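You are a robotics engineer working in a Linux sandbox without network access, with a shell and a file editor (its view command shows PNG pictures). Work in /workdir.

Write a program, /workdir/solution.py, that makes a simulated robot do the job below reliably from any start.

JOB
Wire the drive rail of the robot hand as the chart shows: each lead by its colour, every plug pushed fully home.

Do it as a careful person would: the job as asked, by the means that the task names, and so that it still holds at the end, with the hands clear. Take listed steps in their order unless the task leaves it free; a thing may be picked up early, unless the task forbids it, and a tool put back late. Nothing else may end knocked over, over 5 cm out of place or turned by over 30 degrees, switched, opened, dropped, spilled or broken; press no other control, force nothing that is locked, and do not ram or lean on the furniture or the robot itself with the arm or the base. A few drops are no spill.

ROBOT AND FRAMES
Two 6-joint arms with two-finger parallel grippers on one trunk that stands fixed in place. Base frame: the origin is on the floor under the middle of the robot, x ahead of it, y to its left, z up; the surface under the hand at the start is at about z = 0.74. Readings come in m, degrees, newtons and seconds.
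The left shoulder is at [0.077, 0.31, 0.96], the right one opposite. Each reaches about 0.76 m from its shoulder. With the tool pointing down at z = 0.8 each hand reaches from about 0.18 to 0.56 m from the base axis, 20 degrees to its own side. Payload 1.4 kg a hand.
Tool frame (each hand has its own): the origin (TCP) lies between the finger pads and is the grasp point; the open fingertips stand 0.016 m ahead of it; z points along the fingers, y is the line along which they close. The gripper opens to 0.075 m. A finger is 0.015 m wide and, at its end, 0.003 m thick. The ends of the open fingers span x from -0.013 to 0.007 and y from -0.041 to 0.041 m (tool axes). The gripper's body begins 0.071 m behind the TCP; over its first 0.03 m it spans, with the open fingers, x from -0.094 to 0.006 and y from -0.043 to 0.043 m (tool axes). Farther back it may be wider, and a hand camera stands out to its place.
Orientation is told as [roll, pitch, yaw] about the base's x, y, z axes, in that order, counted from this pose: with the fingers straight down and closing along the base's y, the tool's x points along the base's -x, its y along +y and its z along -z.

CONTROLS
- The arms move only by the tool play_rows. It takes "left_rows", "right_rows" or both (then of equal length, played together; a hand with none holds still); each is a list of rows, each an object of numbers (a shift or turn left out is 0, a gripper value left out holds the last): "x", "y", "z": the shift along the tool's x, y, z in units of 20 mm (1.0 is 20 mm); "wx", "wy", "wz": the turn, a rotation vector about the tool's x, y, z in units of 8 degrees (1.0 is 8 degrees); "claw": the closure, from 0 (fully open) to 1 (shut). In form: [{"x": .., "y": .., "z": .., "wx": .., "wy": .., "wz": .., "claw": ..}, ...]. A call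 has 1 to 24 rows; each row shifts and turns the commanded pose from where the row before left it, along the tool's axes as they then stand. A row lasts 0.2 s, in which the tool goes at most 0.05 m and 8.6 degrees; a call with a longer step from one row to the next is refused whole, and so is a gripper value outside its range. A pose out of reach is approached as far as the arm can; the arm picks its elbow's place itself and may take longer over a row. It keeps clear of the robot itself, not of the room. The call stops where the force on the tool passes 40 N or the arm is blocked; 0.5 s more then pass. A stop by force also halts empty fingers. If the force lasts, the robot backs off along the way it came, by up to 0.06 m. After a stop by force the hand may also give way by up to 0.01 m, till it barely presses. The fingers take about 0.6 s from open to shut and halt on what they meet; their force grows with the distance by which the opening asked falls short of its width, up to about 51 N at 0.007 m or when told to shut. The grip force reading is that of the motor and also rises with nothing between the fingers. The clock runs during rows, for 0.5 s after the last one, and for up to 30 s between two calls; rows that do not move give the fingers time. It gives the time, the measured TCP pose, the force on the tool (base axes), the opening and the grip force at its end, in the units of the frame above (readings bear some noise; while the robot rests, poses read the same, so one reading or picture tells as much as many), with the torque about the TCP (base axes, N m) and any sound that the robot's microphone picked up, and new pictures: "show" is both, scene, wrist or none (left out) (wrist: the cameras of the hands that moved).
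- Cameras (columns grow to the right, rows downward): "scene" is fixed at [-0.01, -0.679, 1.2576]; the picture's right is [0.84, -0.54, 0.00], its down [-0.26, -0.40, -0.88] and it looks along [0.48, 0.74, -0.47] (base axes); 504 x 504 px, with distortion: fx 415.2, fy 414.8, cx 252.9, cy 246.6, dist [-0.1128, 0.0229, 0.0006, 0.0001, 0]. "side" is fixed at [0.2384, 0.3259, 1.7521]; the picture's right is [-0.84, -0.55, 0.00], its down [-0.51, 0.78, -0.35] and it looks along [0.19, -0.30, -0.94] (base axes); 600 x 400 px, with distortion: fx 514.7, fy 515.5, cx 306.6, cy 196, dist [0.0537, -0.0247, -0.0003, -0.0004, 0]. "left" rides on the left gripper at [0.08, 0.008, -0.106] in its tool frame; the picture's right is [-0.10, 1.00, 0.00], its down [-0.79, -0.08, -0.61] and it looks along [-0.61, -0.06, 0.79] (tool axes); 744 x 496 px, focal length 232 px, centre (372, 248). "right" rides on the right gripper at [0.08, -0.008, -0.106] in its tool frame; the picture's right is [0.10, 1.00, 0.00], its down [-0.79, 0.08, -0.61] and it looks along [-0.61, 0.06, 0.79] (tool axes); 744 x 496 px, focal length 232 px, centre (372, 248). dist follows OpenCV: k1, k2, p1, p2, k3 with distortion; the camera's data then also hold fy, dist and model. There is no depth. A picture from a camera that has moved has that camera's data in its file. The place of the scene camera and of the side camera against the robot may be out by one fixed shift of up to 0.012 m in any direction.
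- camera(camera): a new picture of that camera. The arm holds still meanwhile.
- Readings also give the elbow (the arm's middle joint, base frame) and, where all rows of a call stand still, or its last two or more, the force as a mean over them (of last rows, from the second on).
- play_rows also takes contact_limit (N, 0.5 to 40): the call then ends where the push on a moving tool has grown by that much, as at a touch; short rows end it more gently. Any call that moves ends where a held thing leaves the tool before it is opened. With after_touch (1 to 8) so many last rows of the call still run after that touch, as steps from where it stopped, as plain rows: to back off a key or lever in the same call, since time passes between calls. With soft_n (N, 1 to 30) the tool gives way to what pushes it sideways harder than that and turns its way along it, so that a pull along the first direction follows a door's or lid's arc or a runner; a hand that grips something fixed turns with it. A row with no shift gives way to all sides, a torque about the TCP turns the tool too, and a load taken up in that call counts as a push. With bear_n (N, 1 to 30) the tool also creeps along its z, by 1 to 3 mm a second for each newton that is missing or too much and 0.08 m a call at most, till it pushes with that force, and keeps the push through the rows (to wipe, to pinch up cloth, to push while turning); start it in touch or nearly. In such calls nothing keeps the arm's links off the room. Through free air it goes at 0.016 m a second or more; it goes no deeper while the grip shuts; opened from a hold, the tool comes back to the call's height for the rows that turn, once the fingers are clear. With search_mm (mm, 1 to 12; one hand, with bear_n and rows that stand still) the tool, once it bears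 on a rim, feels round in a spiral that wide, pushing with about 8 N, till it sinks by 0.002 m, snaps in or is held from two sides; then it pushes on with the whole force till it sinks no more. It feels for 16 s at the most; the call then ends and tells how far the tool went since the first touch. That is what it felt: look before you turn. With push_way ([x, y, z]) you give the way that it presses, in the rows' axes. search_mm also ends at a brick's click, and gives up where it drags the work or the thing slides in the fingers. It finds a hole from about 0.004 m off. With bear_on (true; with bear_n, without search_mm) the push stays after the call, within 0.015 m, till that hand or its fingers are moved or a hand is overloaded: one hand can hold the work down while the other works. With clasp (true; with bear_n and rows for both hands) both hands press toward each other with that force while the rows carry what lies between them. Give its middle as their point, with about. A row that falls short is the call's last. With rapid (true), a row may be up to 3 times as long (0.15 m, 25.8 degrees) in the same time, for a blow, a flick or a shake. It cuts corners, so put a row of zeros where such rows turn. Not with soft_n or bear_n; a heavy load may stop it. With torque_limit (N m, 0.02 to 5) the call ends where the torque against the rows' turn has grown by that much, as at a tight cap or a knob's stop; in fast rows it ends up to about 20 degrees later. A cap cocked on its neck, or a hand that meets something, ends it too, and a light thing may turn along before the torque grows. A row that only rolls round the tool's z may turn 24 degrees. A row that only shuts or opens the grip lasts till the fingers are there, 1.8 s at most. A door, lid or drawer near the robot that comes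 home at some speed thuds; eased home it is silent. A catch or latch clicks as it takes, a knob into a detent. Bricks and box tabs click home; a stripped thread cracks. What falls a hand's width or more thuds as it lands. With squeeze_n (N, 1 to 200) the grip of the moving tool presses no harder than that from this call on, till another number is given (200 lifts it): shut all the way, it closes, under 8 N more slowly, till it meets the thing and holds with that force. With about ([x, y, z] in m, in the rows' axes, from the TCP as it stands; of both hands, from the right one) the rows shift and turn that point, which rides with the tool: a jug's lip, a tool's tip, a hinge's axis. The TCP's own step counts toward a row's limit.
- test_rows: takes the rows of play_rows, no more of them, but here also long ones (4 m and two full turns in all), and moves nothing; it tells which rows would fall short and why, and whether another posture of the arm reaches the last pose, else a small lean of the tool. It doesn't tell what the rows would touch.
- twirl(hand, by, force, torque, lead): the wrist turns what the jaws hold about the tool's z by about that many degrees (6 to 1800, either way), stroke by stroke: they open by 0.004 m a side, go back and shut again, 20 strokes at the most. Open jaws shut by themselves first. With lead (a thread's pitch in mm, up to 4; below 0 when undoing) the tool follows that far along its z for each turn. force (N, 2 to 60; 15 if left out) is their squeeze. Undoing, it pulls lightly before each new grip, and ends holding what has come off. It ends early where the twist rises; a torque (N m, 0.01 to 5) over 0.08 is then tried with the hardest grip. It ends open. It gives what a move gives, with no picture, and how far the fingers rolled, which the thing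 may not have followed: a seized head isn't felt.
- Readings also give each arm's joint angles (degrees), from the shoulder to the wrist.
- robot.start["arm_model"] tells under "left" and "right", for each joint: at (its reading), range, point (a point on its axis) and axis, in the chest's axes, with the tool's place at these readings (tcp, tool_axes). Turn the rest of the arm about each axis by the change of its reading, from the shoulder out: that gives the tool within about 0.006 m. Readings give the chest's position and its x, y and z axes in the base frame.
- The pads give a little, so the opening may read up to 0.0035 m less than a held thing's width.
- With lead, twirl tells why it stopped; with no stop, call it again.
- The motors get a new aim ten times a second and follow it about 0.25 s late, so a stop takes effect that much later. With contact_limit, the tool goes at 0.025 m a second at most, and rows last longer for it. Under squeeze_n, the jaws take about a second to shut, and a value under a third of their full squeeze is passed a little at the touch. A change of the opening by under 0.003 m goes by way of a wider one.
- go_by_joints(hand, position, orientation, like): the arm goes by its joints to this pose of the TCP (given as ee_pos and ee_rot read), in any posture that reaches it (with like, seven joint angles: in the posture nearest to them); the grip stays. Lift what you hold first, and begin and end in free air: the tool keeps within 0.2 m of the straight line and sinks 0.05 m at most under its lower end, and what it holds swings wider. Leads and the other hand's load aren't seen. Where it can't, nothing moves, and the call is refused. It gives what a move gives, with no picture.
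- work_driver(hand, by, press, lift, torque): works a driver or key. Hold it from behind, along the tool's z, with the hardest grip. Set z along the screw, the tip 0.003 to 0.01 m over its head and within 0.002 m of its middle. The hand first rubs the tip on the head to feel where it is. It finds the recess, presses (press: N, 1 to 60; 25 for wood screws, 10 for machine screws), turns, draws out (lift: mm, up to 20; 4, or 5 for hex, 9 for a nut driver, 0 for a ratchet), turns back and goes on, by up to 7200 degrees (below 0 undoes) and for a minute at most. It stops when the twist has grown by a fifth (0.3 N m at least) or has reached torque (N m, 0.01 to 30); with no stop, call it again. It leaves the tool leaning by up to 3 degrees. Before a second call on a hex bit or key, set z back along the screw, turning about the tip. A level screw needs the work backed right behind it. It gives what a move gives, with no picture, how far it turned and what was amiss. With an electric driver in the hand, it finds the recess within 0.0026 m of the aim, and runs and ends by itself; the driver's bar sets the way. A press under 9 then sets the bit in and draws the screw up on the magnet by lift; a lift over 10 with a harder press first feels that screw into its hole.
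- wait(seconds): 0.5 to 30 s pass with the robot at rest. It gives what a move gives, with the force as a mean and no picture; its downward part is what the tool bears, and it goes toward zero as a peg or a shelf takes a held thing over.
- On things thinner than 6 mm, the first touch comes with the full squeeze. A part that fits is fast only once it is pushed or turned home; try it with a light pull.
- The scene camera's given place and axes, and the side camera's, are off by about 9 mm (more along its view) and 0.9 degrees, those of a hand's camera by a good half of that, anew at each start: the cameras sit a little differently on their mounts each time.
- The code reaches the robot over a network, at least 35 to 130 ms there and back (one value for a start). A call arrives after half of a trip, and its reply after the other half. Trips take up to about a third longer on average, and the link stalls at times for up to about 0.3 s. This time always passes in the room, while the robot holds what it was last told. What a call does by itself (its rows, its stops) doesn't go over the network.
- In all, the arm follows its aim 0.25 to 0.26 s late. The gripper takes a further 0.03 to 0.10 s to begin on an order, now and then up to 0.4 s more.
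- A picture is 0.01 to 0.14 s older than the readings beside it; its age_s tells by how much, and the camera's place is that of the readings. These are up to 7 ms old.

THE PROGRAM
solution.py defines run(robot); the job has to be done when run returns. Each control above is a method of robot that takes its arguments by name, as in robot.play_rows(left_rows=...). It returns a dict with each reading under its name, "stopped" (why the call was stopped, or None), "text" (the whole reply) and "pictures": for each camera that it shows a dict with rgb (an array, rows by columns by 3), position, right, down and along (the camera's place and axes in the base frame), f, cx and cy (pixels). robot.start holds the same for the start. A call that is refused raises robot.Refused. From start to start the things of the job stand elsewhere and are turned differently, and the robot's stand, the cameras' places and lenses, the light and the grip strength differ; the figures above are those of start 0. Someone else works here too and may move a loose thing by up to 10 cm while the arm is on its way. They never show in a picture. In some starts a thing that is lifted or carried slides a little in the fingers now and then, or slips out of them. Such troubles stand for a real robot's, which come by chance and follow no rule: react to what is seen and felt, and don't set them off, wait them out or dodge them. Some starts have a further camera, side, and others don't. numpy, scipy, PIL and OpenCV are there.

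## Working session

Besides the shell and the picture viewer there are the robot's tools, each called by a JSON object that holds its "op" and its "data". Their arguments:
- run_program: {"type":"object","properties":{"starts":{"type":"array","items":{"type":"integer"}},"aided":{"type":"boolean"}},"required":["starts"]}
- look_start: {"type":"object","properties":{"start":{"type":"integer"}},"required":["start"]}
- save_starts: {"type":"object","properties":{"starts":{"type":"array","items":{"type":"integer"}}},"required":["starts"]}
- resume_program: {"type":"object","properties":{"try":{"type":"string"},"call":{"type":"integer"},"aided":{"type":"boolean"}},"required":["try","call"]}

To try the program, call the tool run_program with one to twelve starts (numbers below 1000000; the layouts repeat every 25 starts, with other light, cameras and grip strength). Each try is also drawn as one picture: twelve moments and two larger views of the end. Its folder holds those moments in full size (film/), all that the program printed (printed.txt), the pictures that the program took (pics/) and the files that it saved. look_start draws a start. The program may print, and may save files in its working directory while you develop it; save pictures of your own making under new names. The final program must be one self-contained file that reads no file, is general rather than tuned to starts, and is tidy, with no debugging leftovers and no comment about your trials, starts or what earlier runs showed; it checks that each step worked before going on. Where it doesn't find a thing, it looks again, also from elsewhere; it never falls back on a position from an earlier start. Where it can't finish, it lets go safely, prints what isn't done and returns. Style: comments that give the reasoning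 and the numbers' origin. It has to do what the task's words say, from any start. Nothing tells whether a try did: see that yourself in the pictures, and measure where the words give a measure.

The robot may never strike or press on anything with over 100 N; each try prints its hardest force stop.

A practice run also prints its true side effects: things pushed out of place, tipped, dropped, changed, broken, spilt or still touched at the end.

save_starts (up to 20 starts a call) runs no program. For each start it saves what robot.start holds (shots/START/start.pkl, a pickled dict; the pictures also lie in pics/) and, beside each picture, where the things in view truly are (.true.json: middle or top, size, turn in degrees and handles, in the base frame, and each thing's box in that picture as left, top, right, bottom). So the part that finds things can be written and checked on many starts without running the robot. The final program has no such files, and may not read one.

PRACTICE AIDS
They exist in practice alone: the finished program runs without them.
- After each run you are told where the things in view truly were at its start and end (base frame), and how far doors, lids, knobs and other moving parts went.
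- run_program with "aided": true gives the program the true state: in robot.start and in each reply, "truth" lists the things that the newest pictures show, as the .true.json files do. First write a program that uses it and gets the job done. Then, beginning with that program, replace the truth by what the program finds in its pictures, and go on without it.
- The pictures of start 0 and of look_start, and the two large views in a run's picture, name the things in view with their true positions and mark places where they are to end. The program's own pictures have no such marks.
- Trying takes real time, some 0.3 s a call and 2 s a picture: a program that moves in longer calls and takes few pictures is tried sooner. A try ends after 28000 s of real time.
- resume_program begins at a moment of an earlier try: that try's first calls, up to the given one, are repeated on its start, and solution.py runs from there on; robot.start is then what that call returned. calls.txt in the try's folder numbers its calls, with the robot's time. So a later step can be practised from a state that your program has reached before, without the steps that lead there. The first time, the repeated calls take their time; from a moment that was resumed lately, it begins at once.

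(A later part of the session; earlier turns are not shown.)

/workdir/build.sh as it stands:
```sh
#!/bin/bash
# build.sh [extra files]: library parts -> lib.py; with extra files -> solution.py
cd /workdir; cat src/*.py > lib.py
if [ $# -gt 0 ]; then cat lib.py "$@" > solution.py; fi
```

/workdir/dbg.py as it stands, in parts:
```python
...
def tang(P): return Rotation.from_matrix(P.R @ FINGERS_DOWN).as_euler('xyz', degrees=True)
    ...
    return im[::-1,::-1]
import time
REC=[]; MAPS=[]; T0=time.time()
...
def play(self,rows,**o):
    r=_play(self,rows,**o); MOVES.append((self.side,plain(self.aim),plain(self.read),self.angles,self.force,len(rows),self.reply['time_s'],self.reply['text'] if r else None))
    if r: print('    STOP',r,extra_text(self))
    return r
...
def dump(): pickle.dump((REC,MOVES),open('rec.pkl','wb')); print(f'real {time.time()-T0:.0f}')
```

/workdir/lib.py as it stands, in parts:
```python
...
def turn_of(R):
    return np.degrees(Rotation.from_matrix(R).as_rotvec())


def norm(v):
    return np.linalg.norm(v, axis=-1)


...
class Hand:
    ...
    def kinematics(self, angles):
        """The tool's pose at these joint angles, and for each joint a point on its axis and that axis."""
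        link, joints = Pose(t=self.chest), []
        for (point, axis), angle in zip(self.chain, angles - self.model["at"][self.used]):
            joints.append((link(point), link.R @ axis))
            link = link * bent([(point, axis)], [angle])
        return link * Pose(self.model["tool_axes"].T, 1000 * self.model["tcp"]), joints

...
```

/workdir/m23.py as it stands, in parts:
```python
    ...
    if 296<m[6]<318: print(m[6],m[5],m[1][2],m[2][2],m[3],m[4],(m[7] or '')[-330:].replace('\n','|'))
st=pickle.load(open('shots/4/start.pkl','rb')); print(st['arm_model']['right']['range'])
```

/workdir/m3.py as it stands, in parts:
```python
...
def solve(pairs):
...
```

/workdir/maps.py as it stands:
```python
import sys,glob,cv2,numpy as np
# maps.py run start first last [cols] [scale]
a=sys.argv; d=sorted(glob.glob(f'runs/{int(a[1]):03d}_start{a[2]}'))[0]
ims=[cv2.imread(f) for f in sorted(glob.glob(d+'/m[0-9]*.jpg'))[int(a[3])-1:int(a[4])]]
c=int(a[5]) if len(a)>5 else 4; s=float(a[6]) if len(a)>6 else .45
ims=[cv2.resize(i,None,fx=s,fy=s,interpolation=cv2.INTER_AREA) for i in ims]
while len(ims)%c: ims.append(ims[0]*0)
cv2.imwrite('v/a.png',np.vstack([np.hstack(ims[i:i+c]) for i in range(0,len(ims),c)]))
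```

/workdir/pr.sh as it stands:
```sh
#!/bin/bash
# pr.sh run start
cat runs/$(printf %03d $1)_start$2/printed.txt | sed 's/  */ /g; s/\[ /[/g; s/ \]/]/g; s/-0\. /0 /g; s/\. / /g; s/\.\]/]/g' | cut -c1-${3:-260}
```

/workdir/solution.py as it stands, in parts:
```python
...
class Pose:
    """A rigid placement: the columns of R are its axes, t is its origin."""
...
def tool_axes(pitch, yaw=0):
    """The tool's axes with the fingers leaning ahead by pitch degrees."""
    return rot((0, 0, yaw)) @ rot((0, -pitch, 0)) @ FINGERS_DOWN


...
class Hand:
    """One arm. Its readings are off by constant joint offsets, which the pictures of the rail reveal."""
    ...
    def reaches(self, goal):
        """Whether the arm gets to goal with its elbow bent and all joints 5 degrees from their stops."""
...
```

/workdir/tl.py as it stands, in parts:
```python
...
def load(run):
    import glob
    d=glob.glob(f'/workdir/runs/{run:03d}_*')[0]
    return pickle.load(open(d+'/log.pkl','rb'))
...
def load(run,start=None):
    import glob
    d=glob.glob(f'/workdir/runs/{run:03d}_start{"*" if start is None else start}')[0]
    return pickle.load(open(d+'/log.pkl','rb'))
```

```bash
cd /workdir && ./pr.sh 12 0 170 | grep -E "^==|plan|pair| m[0-9]+ (red|yel|blu|gre|gone|partner \[|done \[)|pinch|miss|STOP" | cut -c1-150; python3 maps.py 12 0 4 45 6 .3
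```

```text
 plan ['0:5.1', '78:2.2', '151:0.2', '330:1.4', '427:10.1', '521:11.6', '615:0.0']
== ('green', 615, 669)
 pair [10270.5 6769.9 11859.4 8647.8 1200.8 13.5 325.4]
 m4 green 669 crowd 0.000 right [-164 -668.5 6.4] [3.7 -1 -18.9] gggggggb n 34
 m5 partner [3 95.8 640.7] len 288/297 ygggggggbb n 42
 m6 green 615 crowd 0.001 right [-90.9 -611.7 6.8] [-2.6 -0.8 37.3] ggggggg n 33
 m7 done [2.5] len 312/323 yyggggggbb n 44
 plan ['0:5.1', '78:2.2', '151:0.2', '330:1.4', '427:10.1', '521:0.1']
== ('green', 521, 575)
 pair [4793.5 2500.2 5008.3 2720 2]
 m8 green 575 crowd 0.000 right [-82 -583.1 6.8] [0.4 -1.1 -2.7] ggggggb n 33
 m9 partner [11.1 2193.2 2839.2] len 288/298 yygggggbb n 40
 m10 green 521 crowd 0.000 right [-32.3 -517.3 7.5] [0.4 -1.2 13.4] gggggb n 38
 m11 done [3.5] len 309/322 yyggggbb n 43
 plan ['0:5.0', '78:2.2', '151:0.2', '330:1.4', '427:0.1']
== ('green', 427, 481)
 pair [-4.3 184.4 580.2]
 m12 green 481 crowd 0.006 right [-119.4 -394.3 6.6] [-0.3 -0.8 3.3] yyggggbb n 36
 m13 partner [-1.3 13.1 64.5] len 291/298 ryygggbb n 40
 m14 partner [13.4 27.2 87.5] len 294/301 ygggbb n 36
 m15 partner [7.1 26.4 59.7] len 291/299 rrygggbb n 36
 m16 green 427 crowd 0.051 right [-107.9 -356.9 6.8] [-1.6 -0.5 66.3] yygggbb n 41
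 256 r d21 pinch: [-102.6 -345 6.9] [-1.6 -0.5 66.3] to [-127.9 -366.9 7] yaw 41.32 heel [-130.9 -393.3 3.1] pitch [0 -20 65.4] w 0.0 n 0 
 m17 partner [-0.8 9.7 60.3] len 288/297 rryygggbb n 41
 m18 partner [20.1 31.1 65.8] len 291/301 ygggbb n 37
 m19 partner [7.6 21 53.9] len 291/299 rrygggbb n 36
 m20 partner [37.3] len 297/307 rrg n 32
 m21 green 427 crowd 0.040 right [-108.6 -356 6.9] [-0.8 -0.2 66.5] yygggbb n 40
 284 r d22 pinch: [-103.4 -344.1 6.9] [-0.8 -0.2 66.5] to [-128.6 -366 7] yaw 41.48 heel [-129.3 -393.7 2.6] pitch [0 -20 63.4] w 0.0 n 7 
 m22 partner [1.5 11.6 50.8] len 288/297 rryygggbb n 40
 m23 partner [18.4 27.2 61.7] len 288/302 ygggbb n 36
 m24 partner [5.7 16.3 49.4] len 291/300 rrygggbb n 35
 m25 partner [35.2] len 297/307 rrg n 32
 m26 green 427 crowd 0.027 right [-109.5 -354.3 6.9] [-0.8 -0.6 67.6] yygggbb n 39
 miss [-11.7 -3 -2.4] [-3.1 0.5 0.8] [-0.7 0.2 1.1] F10 [3.9 -0.5 0.2]
 miss F0 [1.6 0.8 -1.9] [-9.6 -2 -1.9] [-4.2 0.4 0.7] [-1.8 0.1 0.9] F10 [3.9 -0.9 0.5]
 m27 done [2.6] len 306/323 rryyggbb n 42
 plan ['0:5.0', '78:2.1', '151:0.1', '330:0.1']
== ('green', 330, 387)
 pair [11.6]
 m28 green 387 crowd 0.000 right [-42.6 -389.2 7.2] [-0.2 -1.2 11.6] yyggbb n 38
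 m29 partner [23.7] len 273/298 rryygbb n 37
 m30 green 330 crowd 0.000 right [-41.1 -326.8 6.5] [-1.5 0.5 11.9] yygbb n 39
 m31 done [6.1] len 306/324 rryybb n 37
 plan ['0:4.9', '78:2.1', '151:0.1']
== ('blue', 151, 292)
 m32 blue 151 crowd 0.000 left [-65.6 -137.1 6.9] [0 0.2 10.7] ryybb n 29
 m34 blue 292 crowd 0.000 left [-32.2 -196.1 6.7] [0 0.9 -3.3] yyb n 39
 plan ['0:2.9', '78:0.0']
== ('yellow', 78, 254)
 m36 yellow 254 crowd 0.000 left [-59.5 -96.1 6.5] [0 0.3 -10] rryy n 28
 m38 yellow 78 crowd 0.000 left [-61.9 -47.6 6.2] [0 0.4 39.9] rry n 23
 plan ['0:0.8']
== ('red', 0, 216)
 m40 red 0 crowd 0.000 left [-131 7 6.6] [0 0.2 20.9] rr n 23
 m42 red 216 crowd 0.047 left [-97 -127.5 7] [0.1 0.4 -12.4] r n 24
 635 l d57 pinch: [-84.3 -130.3 6.9] [0.1 0.4 -12.4] to [-107 -147.5 7] yaw 12.57 heel [-141.8 -109.2 1.2] pitch [0 -20 -32.2] w 1.9 n 21 
 m44 red 216 crowd 0.002 left [-125.8 -168.9 6.7] [0 -0.8 -57.2] r n 27
 miss [-9.1 -1.8 1.7] [-5.4 0.1 -0.7] [-2.2 1.1 0.4] F10 [3.9 1.8 1.4]
```

View /workdir/v/a.png

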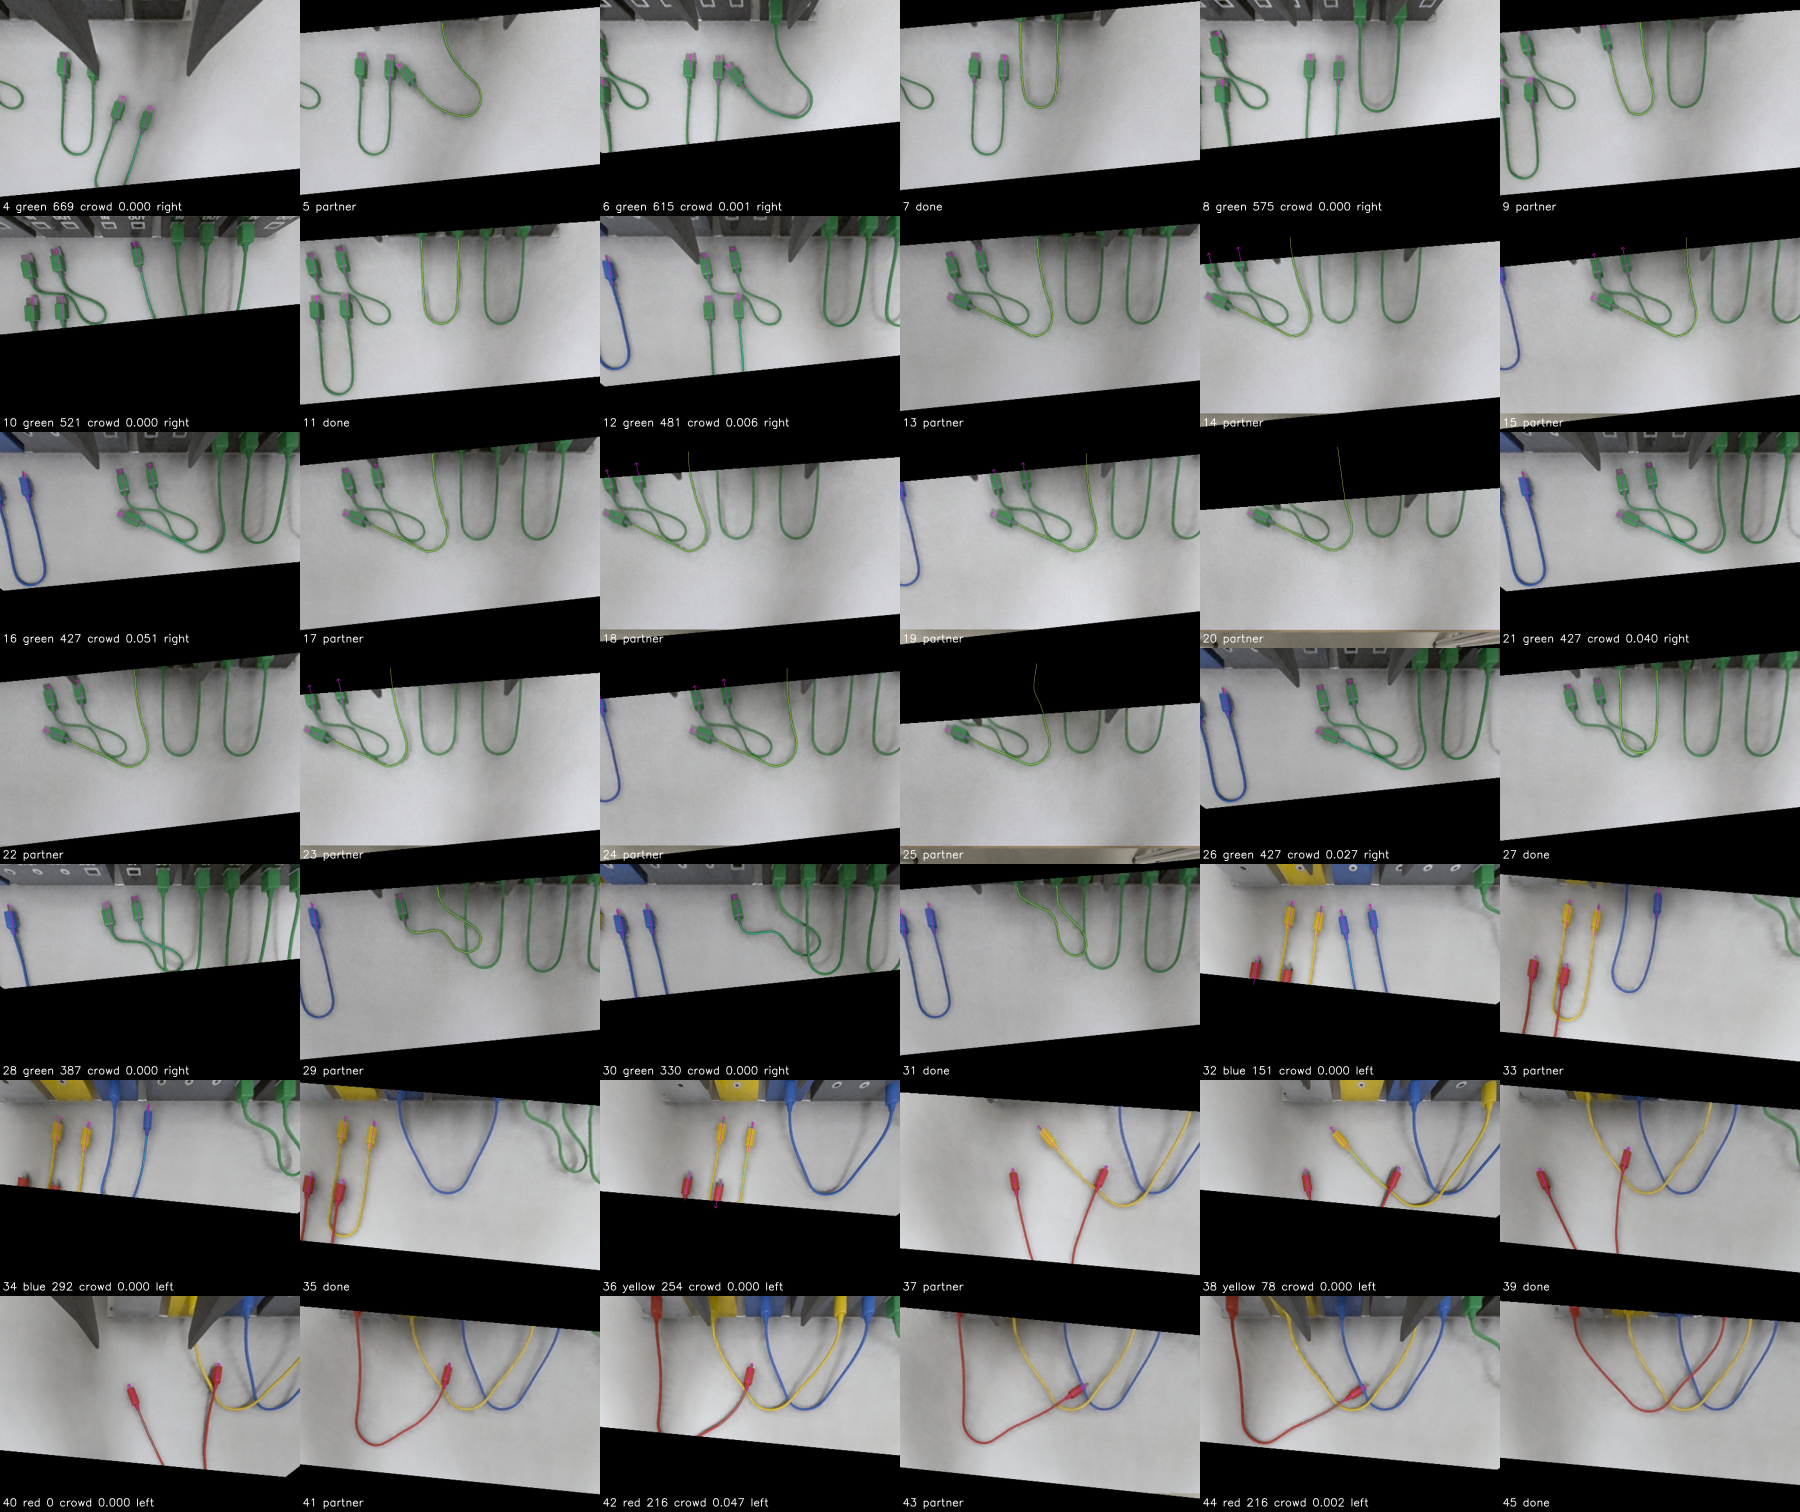

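```bash
cd /workdir && cp solution.py sol_v2.py && cat > exp8.py <<'E'
def run(robot):
    h=Hand(robot,'right'); out=[]
    def go(P,**k): return h.play(h.rows([P],**k))
    go(Pose(tool_axes(35,-13),(323,-296,802))); go(Pose(tool_axes(35,-13),(324,-296,759)))
    rows=h.rows([Pose(tool_axes(35,-13),(312,-293,767)),Pose(tool_axes(35,-13),(303.5,-290,819))],16)
    r=robot.test_rows(right_rows=rows); print(r.keys(), r['text'])
    h.play(rows); print({k:v for k,v in h.reply.items() if k.startswith('right') or k=='stopped'}); print([l for l in h.reply['text'].split('\n') if not l.startswith(('left','chest'))][5:])
    print(h.read.t); h.play([{}]*3); print(h.read.t)
    h.aim=h.read
    go(Pose(tool_axes(20),(400,-250,880))); print(h.read.t)
    rng=np.random.default_rng(0)
    for i in range(500):
        P=Pose(tool_axes(rng.choice([0,20,35,35]),rng.uniform(-110,110)),(rng.uniform(240,540),rng.uniform(-520,100),rng.choice([759,820,870])))
        keep=h.aim; rows=h.rows([P],count=1); h.aim=keep
        try: t=robot.test_rows(right_rows=rows)['text']
        except robot.Refused as e: t='REF '+str(e)
        out.append((P.R,P.t,t,h.reaches(P)))
    pickle.dump((out,h.angles),open('reach.pkl','wb'))
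E
./build.sh dbg.py exp8.py
```

```text
(no output)
```

{"op": "run_program", "data": {"starts": [4]}}

```text
start 4: the program ran to its end; ended at 47 s after 506 calls; force stops 0; side effects: none; picture: runs/013_start4/film.png
truly, at the start (base frame, m): red lead middle [0.348, 0.41, 0.743]; red plug middle [0.456, 0.429, 0.747], turned -93.0 degrees; red plug middle [0.453, 0.381, 0.747], turned -93.0 degrees; yellow lead middle [0.275, 0.216, 0.743]; yellow plug middle [0.374, 0.248, 0.747], turned -85.0 degrees; yellow plug middle [0.378, 0.201, 0.747], turned -85.0 degrees; blue lead middle [0.325, 0.116, 0.743]; blue plug middle [0.418, 0.149, 0.747], turned -85.0 degrees; blue plug middle [0.422, 0.101, 0.747], turned -84.0 degrees; green lead middle [0.354, 0.034, 0.743]; green plug middle [0.441, 0.048, 0.747], turned -97.0 degrees; green plug middle [0.436, 0.001, 0.747], turned -97.0 degrees; green lead middle [0.282, -0.083, 0.743]; green plug middle [0.368, -0.062, 0.747], turned -92.0 degrees; green plug middle [0.366, -0.11, 0.747], turned -92.0 degrees; green lead middle [0.326, -0.185, 0.743]
truly, at the end (base frame, m): red lead middle [0.348, 0.41, 0.743]; red plug middle [0.456, 0.429, 0.747], turned -93.0 degrees; red plug middle [0.453, 0.381, 0.747], turned -93.0 degrees; yellow lead middle [0.275, 0.216, 0.743]; yellow plug middle [0.374, 0.248, 0.747], turned -85.0 degrees; yellow plug middle [0.378, 0.201, 0.747], turned -85.0 degrees; blue lead middle [0.325, 0.116, 0.743]; blue plug middle [0.418, 0.149, 0.747], turned -85.0 degrees; blue plug middle [0.422, 0.101, 0.747], turned -84.0 degrees; green lead middle [0.354, 0.034, 0.743]; green plug middle [0.441, 0.048, 0.747], turned -97.0 degrees; green plug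 middle [0.436, 0.001, 0.747], turned -97.0 degrees; green lead middle [0.282, -0.083, 0.743]; green plug middle [0.368, -0.062, 0.747], turned -92.0 degrees; green plug middle [0.366, -0.11, 0.747], turned -92.0 degrees; green lead middle [0.326, -0.185, 0.743]
dict_keys(['stopped', 'text', 'right hand would fall short', 'pictures']) right hand would fall short: row 1, 2, 3, 4, 5 (row 1: the arm would meet the robot's body; short by 0.006 m and 0.0 degrees; no clear posture reaches the last pose from here; it does with the tool turned by [-6.0, 12.0, -6.0] degrees about the base axes)
{'stopped': None, 'right_ee_pos': [0.3181, -0.2943, 0.764], 'right_ee_rot': [-0.4, -35.0, -12.6], 'right_ft_force': [2.6, -0.8, -2.3], 'right_ft_torque': [0.02, -0.01, 0.05], 'right_grip_width': 0.0749, 'right_grasp_force': 0.0, 'right_joint angles': [5.6, 9.7, 0.0, 161.7, -24.8, 100.7, 15.1], 'right_elbow': [0.1238, -0.294, 1.22], 'right hand out of reach, approached as far as the arm can': "row 1 (row 1: the arm would meet the robot's body; short by 0.006 m and 0.0 degrees)", "right joints allow a turn about the tool's z of": [110.0, -140.0]}
['right_grip_width: 0.0749', 'right_grasp_force: 0.0', 'right_joint angles: [5.6, 9.7, 0.0, 161.7, -24.8, 100.7, 15.1]', 'right_elbow: [0.1238, -0.294, 1.22]', "right hand out of reach, approached as far as the arm can: row 1 (row 1: the arm would meet the robot's body; short by 0.006 m and 0.0 degrees)", "right joints allow a turn about the tool's z of: [110.0, -140.0]"]
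[ 318.1 -294.3  764. ]
[ 318.  -294.3  764. ]
[ 399.3 -252.   880.6]
```

```bash
cd /workdir && cat > m24.py <<'E'
from lib import *
import pickle,re,collections
exec(open('dbg.py').read().split('import time')[0])
out,ang0=pickle.load(open('runs/013_start4/reach.pkl','rb'))
class R: pass
r=R(); r.start=pickle.load(open('shots/4/start.pkl','rb')); h=Hand(r,'right')
def ik(aim):
    angles=ang0
    for _ in range(60):
        tool,joints=h.kinematics(angles); miss=np.r_[aim.t-tool.t,4*turn_of(aim.R@tool.R.T)]
        if norm(miss)<1: return angles
        slope=np.array([np.r_[np.radians(np.cross(a,tool.t-p)),4*a] for p,a in joints])
        angles=angles+np.clip(np.linalg.solve(slope@slope.T+.05*np.eye(6),slope@miss),-12,12)
C=collections.Counter(); rows=[]
for Rm,t,txt,mine in out:
    why=re.sub(r'[-\d.]+','N',txt.split(';')[0])[:110]; C[(why,bool(mine))]+=1
    P=Pose(Rm,t); q=ik(P)
    if mine and 'short' in txt: rows.append((t,tang(P),q,txt[35:130]))
for k,v in C.items(): print(v,k)
print([o[2] for o in out if 'short' not in o[2]][0])
for t,a,q,txt in sorted(rows,key=lambda r:r[0][1])[:60]: print(np.round(t),np.round(a[1:]),np.round(q),re.sub('row 1|the arm would|short by|and 0.0 deg.*','',txt)[:50])
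print([np.round(j[0]) for j in h.kinematics(np.array([5.6,9.7,161.7,-24.8,100.7,15.1]))[1]])
E
python3 m24.py
```

```text
13 ("right hand would fall short: row N (row N: the arm would meet the robot's body", True)
389 ('every row is in reach', True)
52 ('right hand would fall short: row N (row N: joint N at its end (N is at the shoulder)', False)
10 ("right hand would fall short: row N (row N: the arm can't take that pose from this posture", False)
19 ('every row is in reach', False)
9 ('right hand would fall short: row N (row N: the arm would meet the other arm', True)
5 ('right hand would fall short: row N (row N: joint N, N at its end (N is at the shoulder)', False)
1 ('right hand would fall short: row N (row N: the arm would meet the other arm', False)
2 ("right hand would fall short: row N (row N: the arm would meet the robot's body", False)
every row is in reach
[ 252. -510.  820.] [-35. -51.] [-47.  -3. 152.  -5.  92.   3.] (:  meet the robot's body;  0.012 m and 2.0 degree
[ 260. -494.  759.] [-20. -51.] [-44.  18. 143.  -1.  93.   7.] (:  meet the robot's body;  0.029 m and 5.0 degree
[ 281. -450.  820.] [-35. -24.] [-37.  -7. 156.  -3.  82. -11.] (:  meet the robot's body;  0.014 m and 2.0 degree
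[ 269. -432.  759.] [-35.  15.] [-44.  12. 156.  -8.  61. -54.] (:  meet the robot's body;  0.086 m and 6.0 degree
[ 259. -411.  759.] [-35. -38.] [-26.   7. 169. -31.  97.  10.] (:  meet the robot's body;  0.083 m and 14.0 degre
[ 268. -401.  820.] [-35. -21.] [-28. -17. 163.  -1.  86.  -6.] (:  meet the robot's body;  0.013 m and 2.0 degree
[ 289. -284.  759.] [-35. -26.] [ 13.   8. 165. -22. 111.  33.] (:  meet the robot's body;  0.034 m and 6.0 degree
[ 243. -242.  820.] [-35. -26.] [ 33. -19. 162.  18. 120.  54.] (:  meet the robot's body;  0.008 m and 1.0 degree
[ 250. -211.  820.] [-35.  24.] [ 26. -24. 167.   2.  91.   2.] (:  meet the robot's body;  0.009 m and 2.0 degree
[ 265. -159.  820.] [-35.  35.] [ 34. -12. 160.  -3.  89.  -1.] (:  meet the robot's body;  0.01 m and 2.0 degrees
[264. -34. 820.] [-35. -41.] [ 62.  28. 109.  52. 124. 106.] (:  meet the robot's body;  0.007 m and 1.0 degree
[295.  -3. 870.] [ 0. 98.] [ 56.  34.  86.  60.  90. -42.] (:  meet the other arm;  0.011 m and 4.0 degrees; 
[321.  15. 870.] [-35. -42.] [ 58.  38.  81.  69. 124. 103.] (:  meet the other arm;  0.02 m and 3.0 degrees; n
[275.  63. 870.] [ 0. 56.] [59. 47. 63. 70. 90.  3.] (:  meet the other arm;  0.065 m and 11.0 degrees;
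[302.  79. 870.] [ 0. 45.] [56. 57. 46. 77. 90. 12.] (:  meet the other arm;  0.066 m and 9.0 degrees; 
[295.  82. 759.] [-35.  -4.] [ 66.  45.  96.  25. 122.  65.] (:  meet the robot's body;  0.074 m and 3.0 degree
[380.  83. 870.] [-20.   9.] [ 51.  48.  61.  56. 103.  40.] (:  meet the other arm;  0.024 m and 1.0 degrees; 
[387.  85. 820.] [-20. -15.] [ 51.  56.  57.  58. 108.  65.] (:  meet the other arm;  0.017 m and 1.0 degrees; 
[252.  89. 820.] [  0. -33.] [58. 42. 83. 54. 90. 90.] (:  meet the other arm;  0.01 m and 1.0 degrees; n
[343.  97. 870.] [-35.   2.] [ 60.  39.  80.  41. 119.  53.] (:  meet the other arm;  0.066 m and 3.0 degrees; 
[372.  97. 759.] [-35. -20.] [ 58.  60.  68.  45. 124.  76.] (:  meet the other arm;  0.019 m and 1.0 degrees; 
[271.  98. 759.] [-35.  18.] [ 68.  41. 106.   9. 116.  44.] (:  meet the robot's body;  0.119 m and 7.0 degree
[array([  60., -300.,  919.]), array([  80., -298.,  960.]), array([ 124., -294., 1220.]), array([ 220., -284.,  987.]), array([ 293., -277.,  947.]), array([ 280., -285.,  896.])]
```

```bash
cd /workdir && ls && cat build.sh pr.sh && wc -l src/*.py dbg.py
```

```text
a5.py
a6.py
a7.py
all5.pkl
ba0.pkl
ba1.pkl
build.sh
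dbg.py
exp1.py
exp2.py
exp3.py
exp4.py
exp5.py
exp6.py
exp7.py
exp8.py
explib.py
lib.py
m1.py
m10.py
m11.py
m12.py
m13.py
m14.py
m15.py
m16.py
m17.py
m18.py
m19.py
m2.py
m20.py
m21.py
m22.py
m23.py
m24.py
m3.py
m4.py
m5.py
m6.py
m7.py
m8.py
m9.py
maps.py
masks0.pkl
ortho.npy
pics
plugs0.pkl
poses5.pkl
pr.sh
runs
sheet.py
shots
sol_v2.py
solution.py
src
start0
state9.pkl
tl.py
truth_stats.py
up.py
v
#!/bin/bash
# build.sh [extra files]: library parts -> lib.py; with extra files -> solution.py
cd /workdir; cat src/*.py > lib.py
if [ $# -gt 0 ]; then cat lib.py "$@" > solution.py; fi
#!/bin/bash
# pr.sh run start
cat runs/$(printf %03d $1)_start$2/printed.txt | sed 's/  */ /g; s/\[ /[/g; s/ \]/]/g; s/-0\. /0 /g; s/\. / /g; s/\.\]/]/g' | cut -c1-${3:-260}
    9 src/a_head.py
   73 src/b_geom.py
  192 src/c_rail.py
  181 src/d_plug.py
  105 src/e_cord.py
  239 src/f_hand.py
  404 src/g_job.py
   71 dbg.py
 1274 total
```

```bash
cd /workdir && cat src/a_head.py src/b_geom.py src/c_rail.py
```

```text
"""Wires the drive rail: seven leads, fourteen plugs, as the chart beside it shows."""
import cv2
import numpy as np
from scipy.optimize import least_squares
from scipy.spatial.transform import Rotation

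TABLE_Z = 740
# Hue, half the width of its range, and saturation of each lead, with the table taken as white.
HUES = {"red": (0, 20, 0.72), "yellow": (44, 16, 0.82), "green": (128, 32, 0.54), "blue": (224, 18, 0.68)}

# ---------------------------------------------------------------- poses and pictures

class Pose:
    """A rigid placement: the columns of R are its axes, t is its origin."""

    def __init__(self, R=None, t=(0, 0, 0)):
        self.R = np.eye(3) if R is None else np.array(R, float)
        self.t = np.array(t, float)

    def __mul__(self, other):
        return Pose(self.R @ other.R, self(other.t))

    def __call__(self, points):
        return np.asarray(points, float) @ self.R.T + self.t

    def inv(self):
        return Pose(self.R.T, -self.t @ self.R)

    def moved(self, shift=(0, 0, 0), turn=(0, 0, 0)):
        """Shifted, and turned about its own origin (degrees), both in the parent's axes."""
        return Pose(rot(turn) @ self.R, self.t + shift)


def rot(vector):
    return cv2.Rodrigues(np.radians(np.asarray(vector, float)))[0]


def turn_of(R):
    return np.degrees(Rotation.from_matrix(R).as_rotvec())


def norm(v):
    return np.linalg.norm(v, axis=-1)


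def sample(image, uv, border=0):
    uv = np.asarray(uv, np.float32)
    return cv2.remap(image, uv[..., 0], uv[..., 1], cv2.INTER_LINEAR, borderValue=border)


class View:
    """One picture of a hand camera. read is its pose as told, pose the true one in the rail's frame."""

    def __init__(self, picture, white=(1, 1, 1)):
        self.white = white
        self.rgb = picture["rgb"] / np.float32(white)
        self.grey = cv2.cvtColor(self.rgb, cv2.COLOR_RGB2GRAY)
        self.f = picture["f"]
        self.centre = np.array([picture["cx"], picture["cy"]]) - 0.5    # pixel middles are whole numbers
        axes = np.array([picture["right"], picture["down"], picture["along"]]).T
        self.read = Pose(Rotation.from_matrix(axes).as_matrix(), 1000 * np.array(picture["position"]))
        self.pose = None
        self.tints = {}

    def project(self, points, pose=None):
        pose = pose or self.pose
        local = (np.asarray(points, float) - pose.t) @ pose.R
        return self.f * local[..., :2] / np.maximum(local[..., 2:], 1) + self.centre

    def inside(self, uv, margin=2):
        return ((uv >= margin) & (uv < np.array(self.grey.shape[::-1]) - 1 - margin)).all(-1)

    def tint(self, colour):
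        """How much of this lead's colour each pixel has, 0 to 1. Shade changes neither hue nor saturation."""
        if not self.tints:
            hue, saturation, value = cv2.split(cv2.cvtColor(cv2.GaussianBlur(self.rgb, (0, 0), 0.6),
                                                            cv2.COLOR_RGB2HSV))
            saturation *= value / np.maximum(value, 35)     # in the dark, noise passes for colour
            for name, (middle, half, full) in HUES.items():
                near = np.clip((half - abs((hue - middle + 180) % 360 - 180)) / 6 + 0.5, 0, 1)
                self.tints[name] = near * np.clip((saturation - 0.08) / (full - 0.08), 0, 1)
        return self.tints[colour]

# ---------------------------------------------------------------- the rail

SOCKET_Z = 40.5
FACE_Z = (6, 82)
DRIVE_SOCKETS = [("IN", -20, 9.7), ("OUT", 20, 21.3)]
# Name, middle, width, paint, title (middle, width, height), sockets (label, offset, the label's width).
MODULES = [
    ("24 V SUPPLY", 0, 68, (165, 165, 165), (0.4, 60.0, 7.0), [("OUT", 0, 21.3)]),
    ("STOP BOX", 78, 58, (220, 170, 20), (78.0, 50.5, 7.0), [("OUT", 0, 21.3)]),
    ("TOUCH AMP", 151, 58, (45, 85, 160), (150.6, 50.3, 6.2), [("OUT", 0, 21.3)]),
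    ("HAND CONTROLLER", 273, 156, (90, 92, 95), (273.0, 133.2, 9.3),
     [("POWER", -57, 30.3), ("STOP", -19, 27.0), ("TOUCH", 19, 29.8), ("BUS", 57, 21.0)]),
    ("DRIVE 1", 407, 80, (50, 50, 50), (407.0, 61.3, 11.2), DRIVE_SOCKETS),
    ("DRIVE 2", 501, 80, (50, 50, 50), (501.3, 61.6, 11.2), DRIVE_SOCKETS),
    ("DRIVE 3", 595, 80, (50, 50, 50), (595.3, 60.3, 11.2), DRIVE_SOCKETS),
    ("DRIVE 4", 689, 80, (50, 50, 50), (689.8, 63.2, 11.2), DRIVE_SOCKETS),
]
PAINTED = {"yellow": ["STOP BOX"], "blue": ["TOUCH AMP"]}      # modules in a lead's colour
TITLE_Z, LABEL_Z, LABEL_HEIGHT, RULE_Z = 71.35, 57.6, 7.0, 61.5
FACE_SCALE = 2          # pixels a millimetre in the drawing of the front
FACE_CORNER = (-60, 100)


def socket_pose(u):
    """The pose of a plug that is fully home in the socket u mm along the rail."""
    return Pose(t=(0, -u, SOCKET_Z))


def module_corners(name):
    middle, width = next(module[1:3] for module in MODULES if module[0] == name)
    return np.array([(x, side * width / 2 - middle, z) for x in (0, 50) for side in (1, -1) for z in FACE_Z])


def face_points(scale):
    """The points of the front's plane that the pixels of its drawing stand for."""
    u, z = np.meshgrid(FACE_CORNER[0] + np.arange(int(820 * scale)) / scale,
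                       FACE_CORNER[1] - np.arange(int(110 * scale)) / scale)
    return np.stack([0 * u, -u, z], -1)


def draw_front():
    """Draws the rail's front; gives the picture and the patches (u, z, half width, half height) to follow."""
    fine = 8
    paint = np.full((110 * fine, 820 * fine, 3), 130, np.uint8)

    def px(u, z):
        return round((u - FACE_CORNER[0]) * fine), round((FACE_CORNER[1] - z) * fine)

    def box(u, z, width, height, colour):
        cv2.rectangle(paint, px(u - width / 2, z + height / 2), px(u + width / 2, z - height / 2), colour, -1)

    def write(text, u, z, width, height, colour):
        # OpenCV's stroke letters, spaced like the bold sans-serif print (steps and margins in 1/100 em).
        steps = {" ": 28, "I": 28, "L": 61, "T": 61, "M": 83, "O": 78, "W": 94, **dict.fromkeys("EPSVXY", 67),
                 **dict.fromkeys("1234", 56)}
        ends = np.cumsum([0] + [steps.get(c, 72) for c in text])
        margins = np.array([1 if c in "ATVWXY4" else 4 if c in "COS123" else 7 for c in text])
        spans = np.c_[ends[:-1] + margins, ends[1:] - margins].astype(float)
        spans = u - width / 2 + width * (spans - spans[0, 0]) / (spans[-1, 1] - spans[0, 0])
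        pen = 0.18 * height
        for letter, (a, b) in zip(text, spans):
            if letter == " ":
                continue
            glyph = cv2.putText(np.zeros((80, 80), np.uint8), letter, (10, 60), cv2.FONT_HERSHEY_SIMPLEX, 2, 255)
            rows, cols = np.nonzero(glyph)
            across = (cols - cols.mean()) / max(np.ptp(cols), 1)
            across = across - (across.min() + across.max()) / 2
            up = 0.5 - (rows - rows.min()) / np.ptp(rows)
            for p, q in zip(across, up):
                cv2.circle(paint, px((a + b) / 2 + p * (b - a - pen), z + q * (height - pen)),
                           round(pen * fine / 2), colour, -1)

    patches = []
    for name, middle, width, colour, (title_u, title_width, title_height), sockets in MODULES:
        ink = (40, 40, 40) if colour[0] > 150 else (220, 220, 220)
        box(middle, np.mean(FACE_Z), width, np.ptp(FACE_Z), colour)
        box(middle, RULE_Z, width - 5, 0.5, ink)
        write(name, title_u, TITLE_Z, title_width, title_height, ink)
        parts = round(title_width / 22)
        patches += [(middle + title_width * ((k + 0.5) / parts - 0.5), TITLE_Z, title_width / parts / 2 + 1, 7.5)
                    for k in range(parts)]
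        for label, offset, label_width in sockets:
            u = middle + offset
            write(label, u, LABEL_Z, label_width, LABEL_HEIGHT, ink)
            if label == "BUS" or name.startswith("DRIVE"):
                box(u, SOCKET_Z, 17.6, 14.0, (200, 200, 200))
                box(u, SOCKET_Z, 13.2, 9.4, (35, 35, 35))
            else:
                barrel = label == "POWER" or "SUPPLY" in name
                for radius, shade in ((6.0, 0.7 * np.mean(colour)), (5.3, 215), (3.4 if barrel else 2.3, 35)):
                    cv2.circle(paint, px(u, SOCKET_Z), round(radius * fine), (shade,) * 3, -1)
            patches += [(u, SOCKET_Z, 12, 10), (u, LABEL_Z, label_width / 2 + 2.5, 6.5)]
    step = fine // FACE_SCALE
    return cv2.GaussianBlur(paint.astype(np.float32), (0, 0), 0.55 * fine)[::step, ::step], np.array(patches)


FRONT, PATCHES = draw_front()
FRONT_GREY = cv2.cvtColor(FRONT, cv2.COLOR_RGB2GRAY)
FRONT_POINTS = face_points(FACE_SCALE)


def peak(score):
    """Column and row of a score map's highest point, between pixels; None if it lies on the rim."""
    row, col = np.unravel_index(score.argmax(), score.shape)
    if not (0 < row < score.shape[0] - 1 and 0 < col < score.shape[1] - 1):
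        return None

    def vertex(a, b, c):
        return 0.5 * (a - c) / min(a - 2 * b + c, -1e-9)

    return np.array([col + vertex(*score[row, col - 1:col + 2]), row + vertex(*score[row - 1:row + 2, col])])


def match_patches(view, pose, reach, least):
    """Looks for each patch of the front within reach mm; gives their points, pixels and match scores."""
    uv = view.project(FRONT_POINTS, pose)
    flat, seen = sample(view.grey, uv), view.inside(uv)
    reach = int(reach * FACE_SCALE)
    points, pixels, scores = [], [], []
    for u, z, half_u, half_z in PATCHES:
        col, row = round((u - FACE_CORNER[0]) * FACE_SCALE), round((FACE_CORNER[1] - z) * FACE_SCALE)
        w, h = int(half_u * FACE_SCALE), int(half_z * FACE_SCALE)
        if not seen[row - h:row + h + 1:h, col - w:col + w + 1:w].all():
            continue
        score = cv2.matchTemplate(flat[row - h - reach:row + h + reach + 1, col - w - reach:col + w + reach + 1],
                                  FRONT_GREY[row - h:row + h + 1, col - w:col + w + 1], cv2.TM_CCOEFF_NORMED)
        best = peak(score)
        if best is not None and score.max() > least:
            shift = (best - reach) / FACE_SCALE
            points.append(FRONT_POINTS[row, col])
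            pixels.append(view.project(FRONT_POINTS[row, col] - [0, shift[0], shift[1]], pose))
            scores.append(score.max())
    return np.array(points), np.array(pixels), np.array(scores)


def fit_camera(view, guess, points, pixels, spread):
    """The camera pose that maps points to pixels; spread (mm, degrees) is the trust in the guess."""
    weight = 1 / np.repeat(spread, 3)
    x = np.zeros(6)

    def misses(x):
        return (view.project(points, guess.moved(x[:3], x[3:])) - pixels).ravel()

    for scale in (3, 2, 1, 0.5, 0.3, 0.3):      # pixels; a shrinking scale sheds patches that are half hidden
        miss = misses(x)
        slope = np.array([(misses(x + step) - miss) / 0.01 for step in 0.01 * np.eye(6)]).T
        trust = np.repeat(1 / (1 + (norm(miss.reshape(-1, 2)) / scale) ** 2), 2) / 0.3 ** 2
        x -= np.linalg.solve(slope.T * trust @ slope + np.diag(weight ** 2),
                             slope.T @ (trust * miss) + weight ** 2 * x)
    return guess.moved(x[:3], x[3:]), int((norm(misses(x).reshape(-1, 2)) < 1).sum())


def follow_rail(view, guess, spread, reaches=(7, 2)):
    """Refines a camera pose on the rail's print. Gives the pose and the number of patches that agree."""
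    pose, agree = guess, 0
    for reach in reaches:
        points, pixels, _ = match_patches(view, pose, reach, 0.6)
        if len(points) < 5:
            return guess, 0
        pose, agree = fit_camera(view, guess, points, pixels, spread)
    return pose, agree


def search_rail(view):
    """Finds the rail with no earlier knowledge but that it stands level, ahead of the camera.

    Pieces of the front are sought at many distances and angles; the best finds are grown into whole fits.
    """
    cell = 2    # mm a pixel

    def detail(grey):
        grey = np.log(grey + 15)
        return cv2.GaussianBlur(grey, (0, 0), 0.8) - cv2.GaussianBlur(grey, (0, 0), 3)

    small = detail(FRONT_GREY[::cell * FACE_SCALE, ::cell * FACE_SCALE])
    pieces = [(a, small[(FACE_CORNER[1] - 78) // cell:(FACE_CORNER[1] - 28) // cell,
                        (a - FACE_CORNER[0]) // cell:(b - FACE_CORNER[0]) // cell])
              for a, b in ((-30, 176), (200, 346), (372, 536), (560, 724))]
    u, z = np.meshgrid(np.arange(-700, 700, cell), np.arange(130, -30, -cell))
    plane = np.stack([0 * u, -u, z], -1)
    found = [[] for _ in pieces]
    for distance in 150 * 1.04 ** np.arange(28):
        for yaw in (-15, -10, -5, 0, 5, 10, 15):
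            pose = Pose(rot((0, 0, yaw)) @ view.read.R, (-distance, 0, view.read.t[2] - TABLE_Z))
            flat = detail(sample(view.grey, view.project(plane, pose), float(view.grey.mean())))
            for finds, (start, piece) in zip(found, pieces):
                score = cv2.matchTemplate(flat + 0.01 * np.float32(u % 4), piece, cv2.TM_CCOEFF_NORMED)
                row, col = np.unravel_index(score.argmax(), score.shape)
                finds.append((score.max(), pose.moved((0, u[row, col] - start, 78 - z[row, col]))))
    guesses = [pose for finds in found for _, pose in sorted(finds, key=lambda f: -f[0])[:3]]
    return max((follow_rail(view, pose, (20, 4), (6, 6, 6, 6, 2)) for pose in guesses), key=lambda f: f[1])
```

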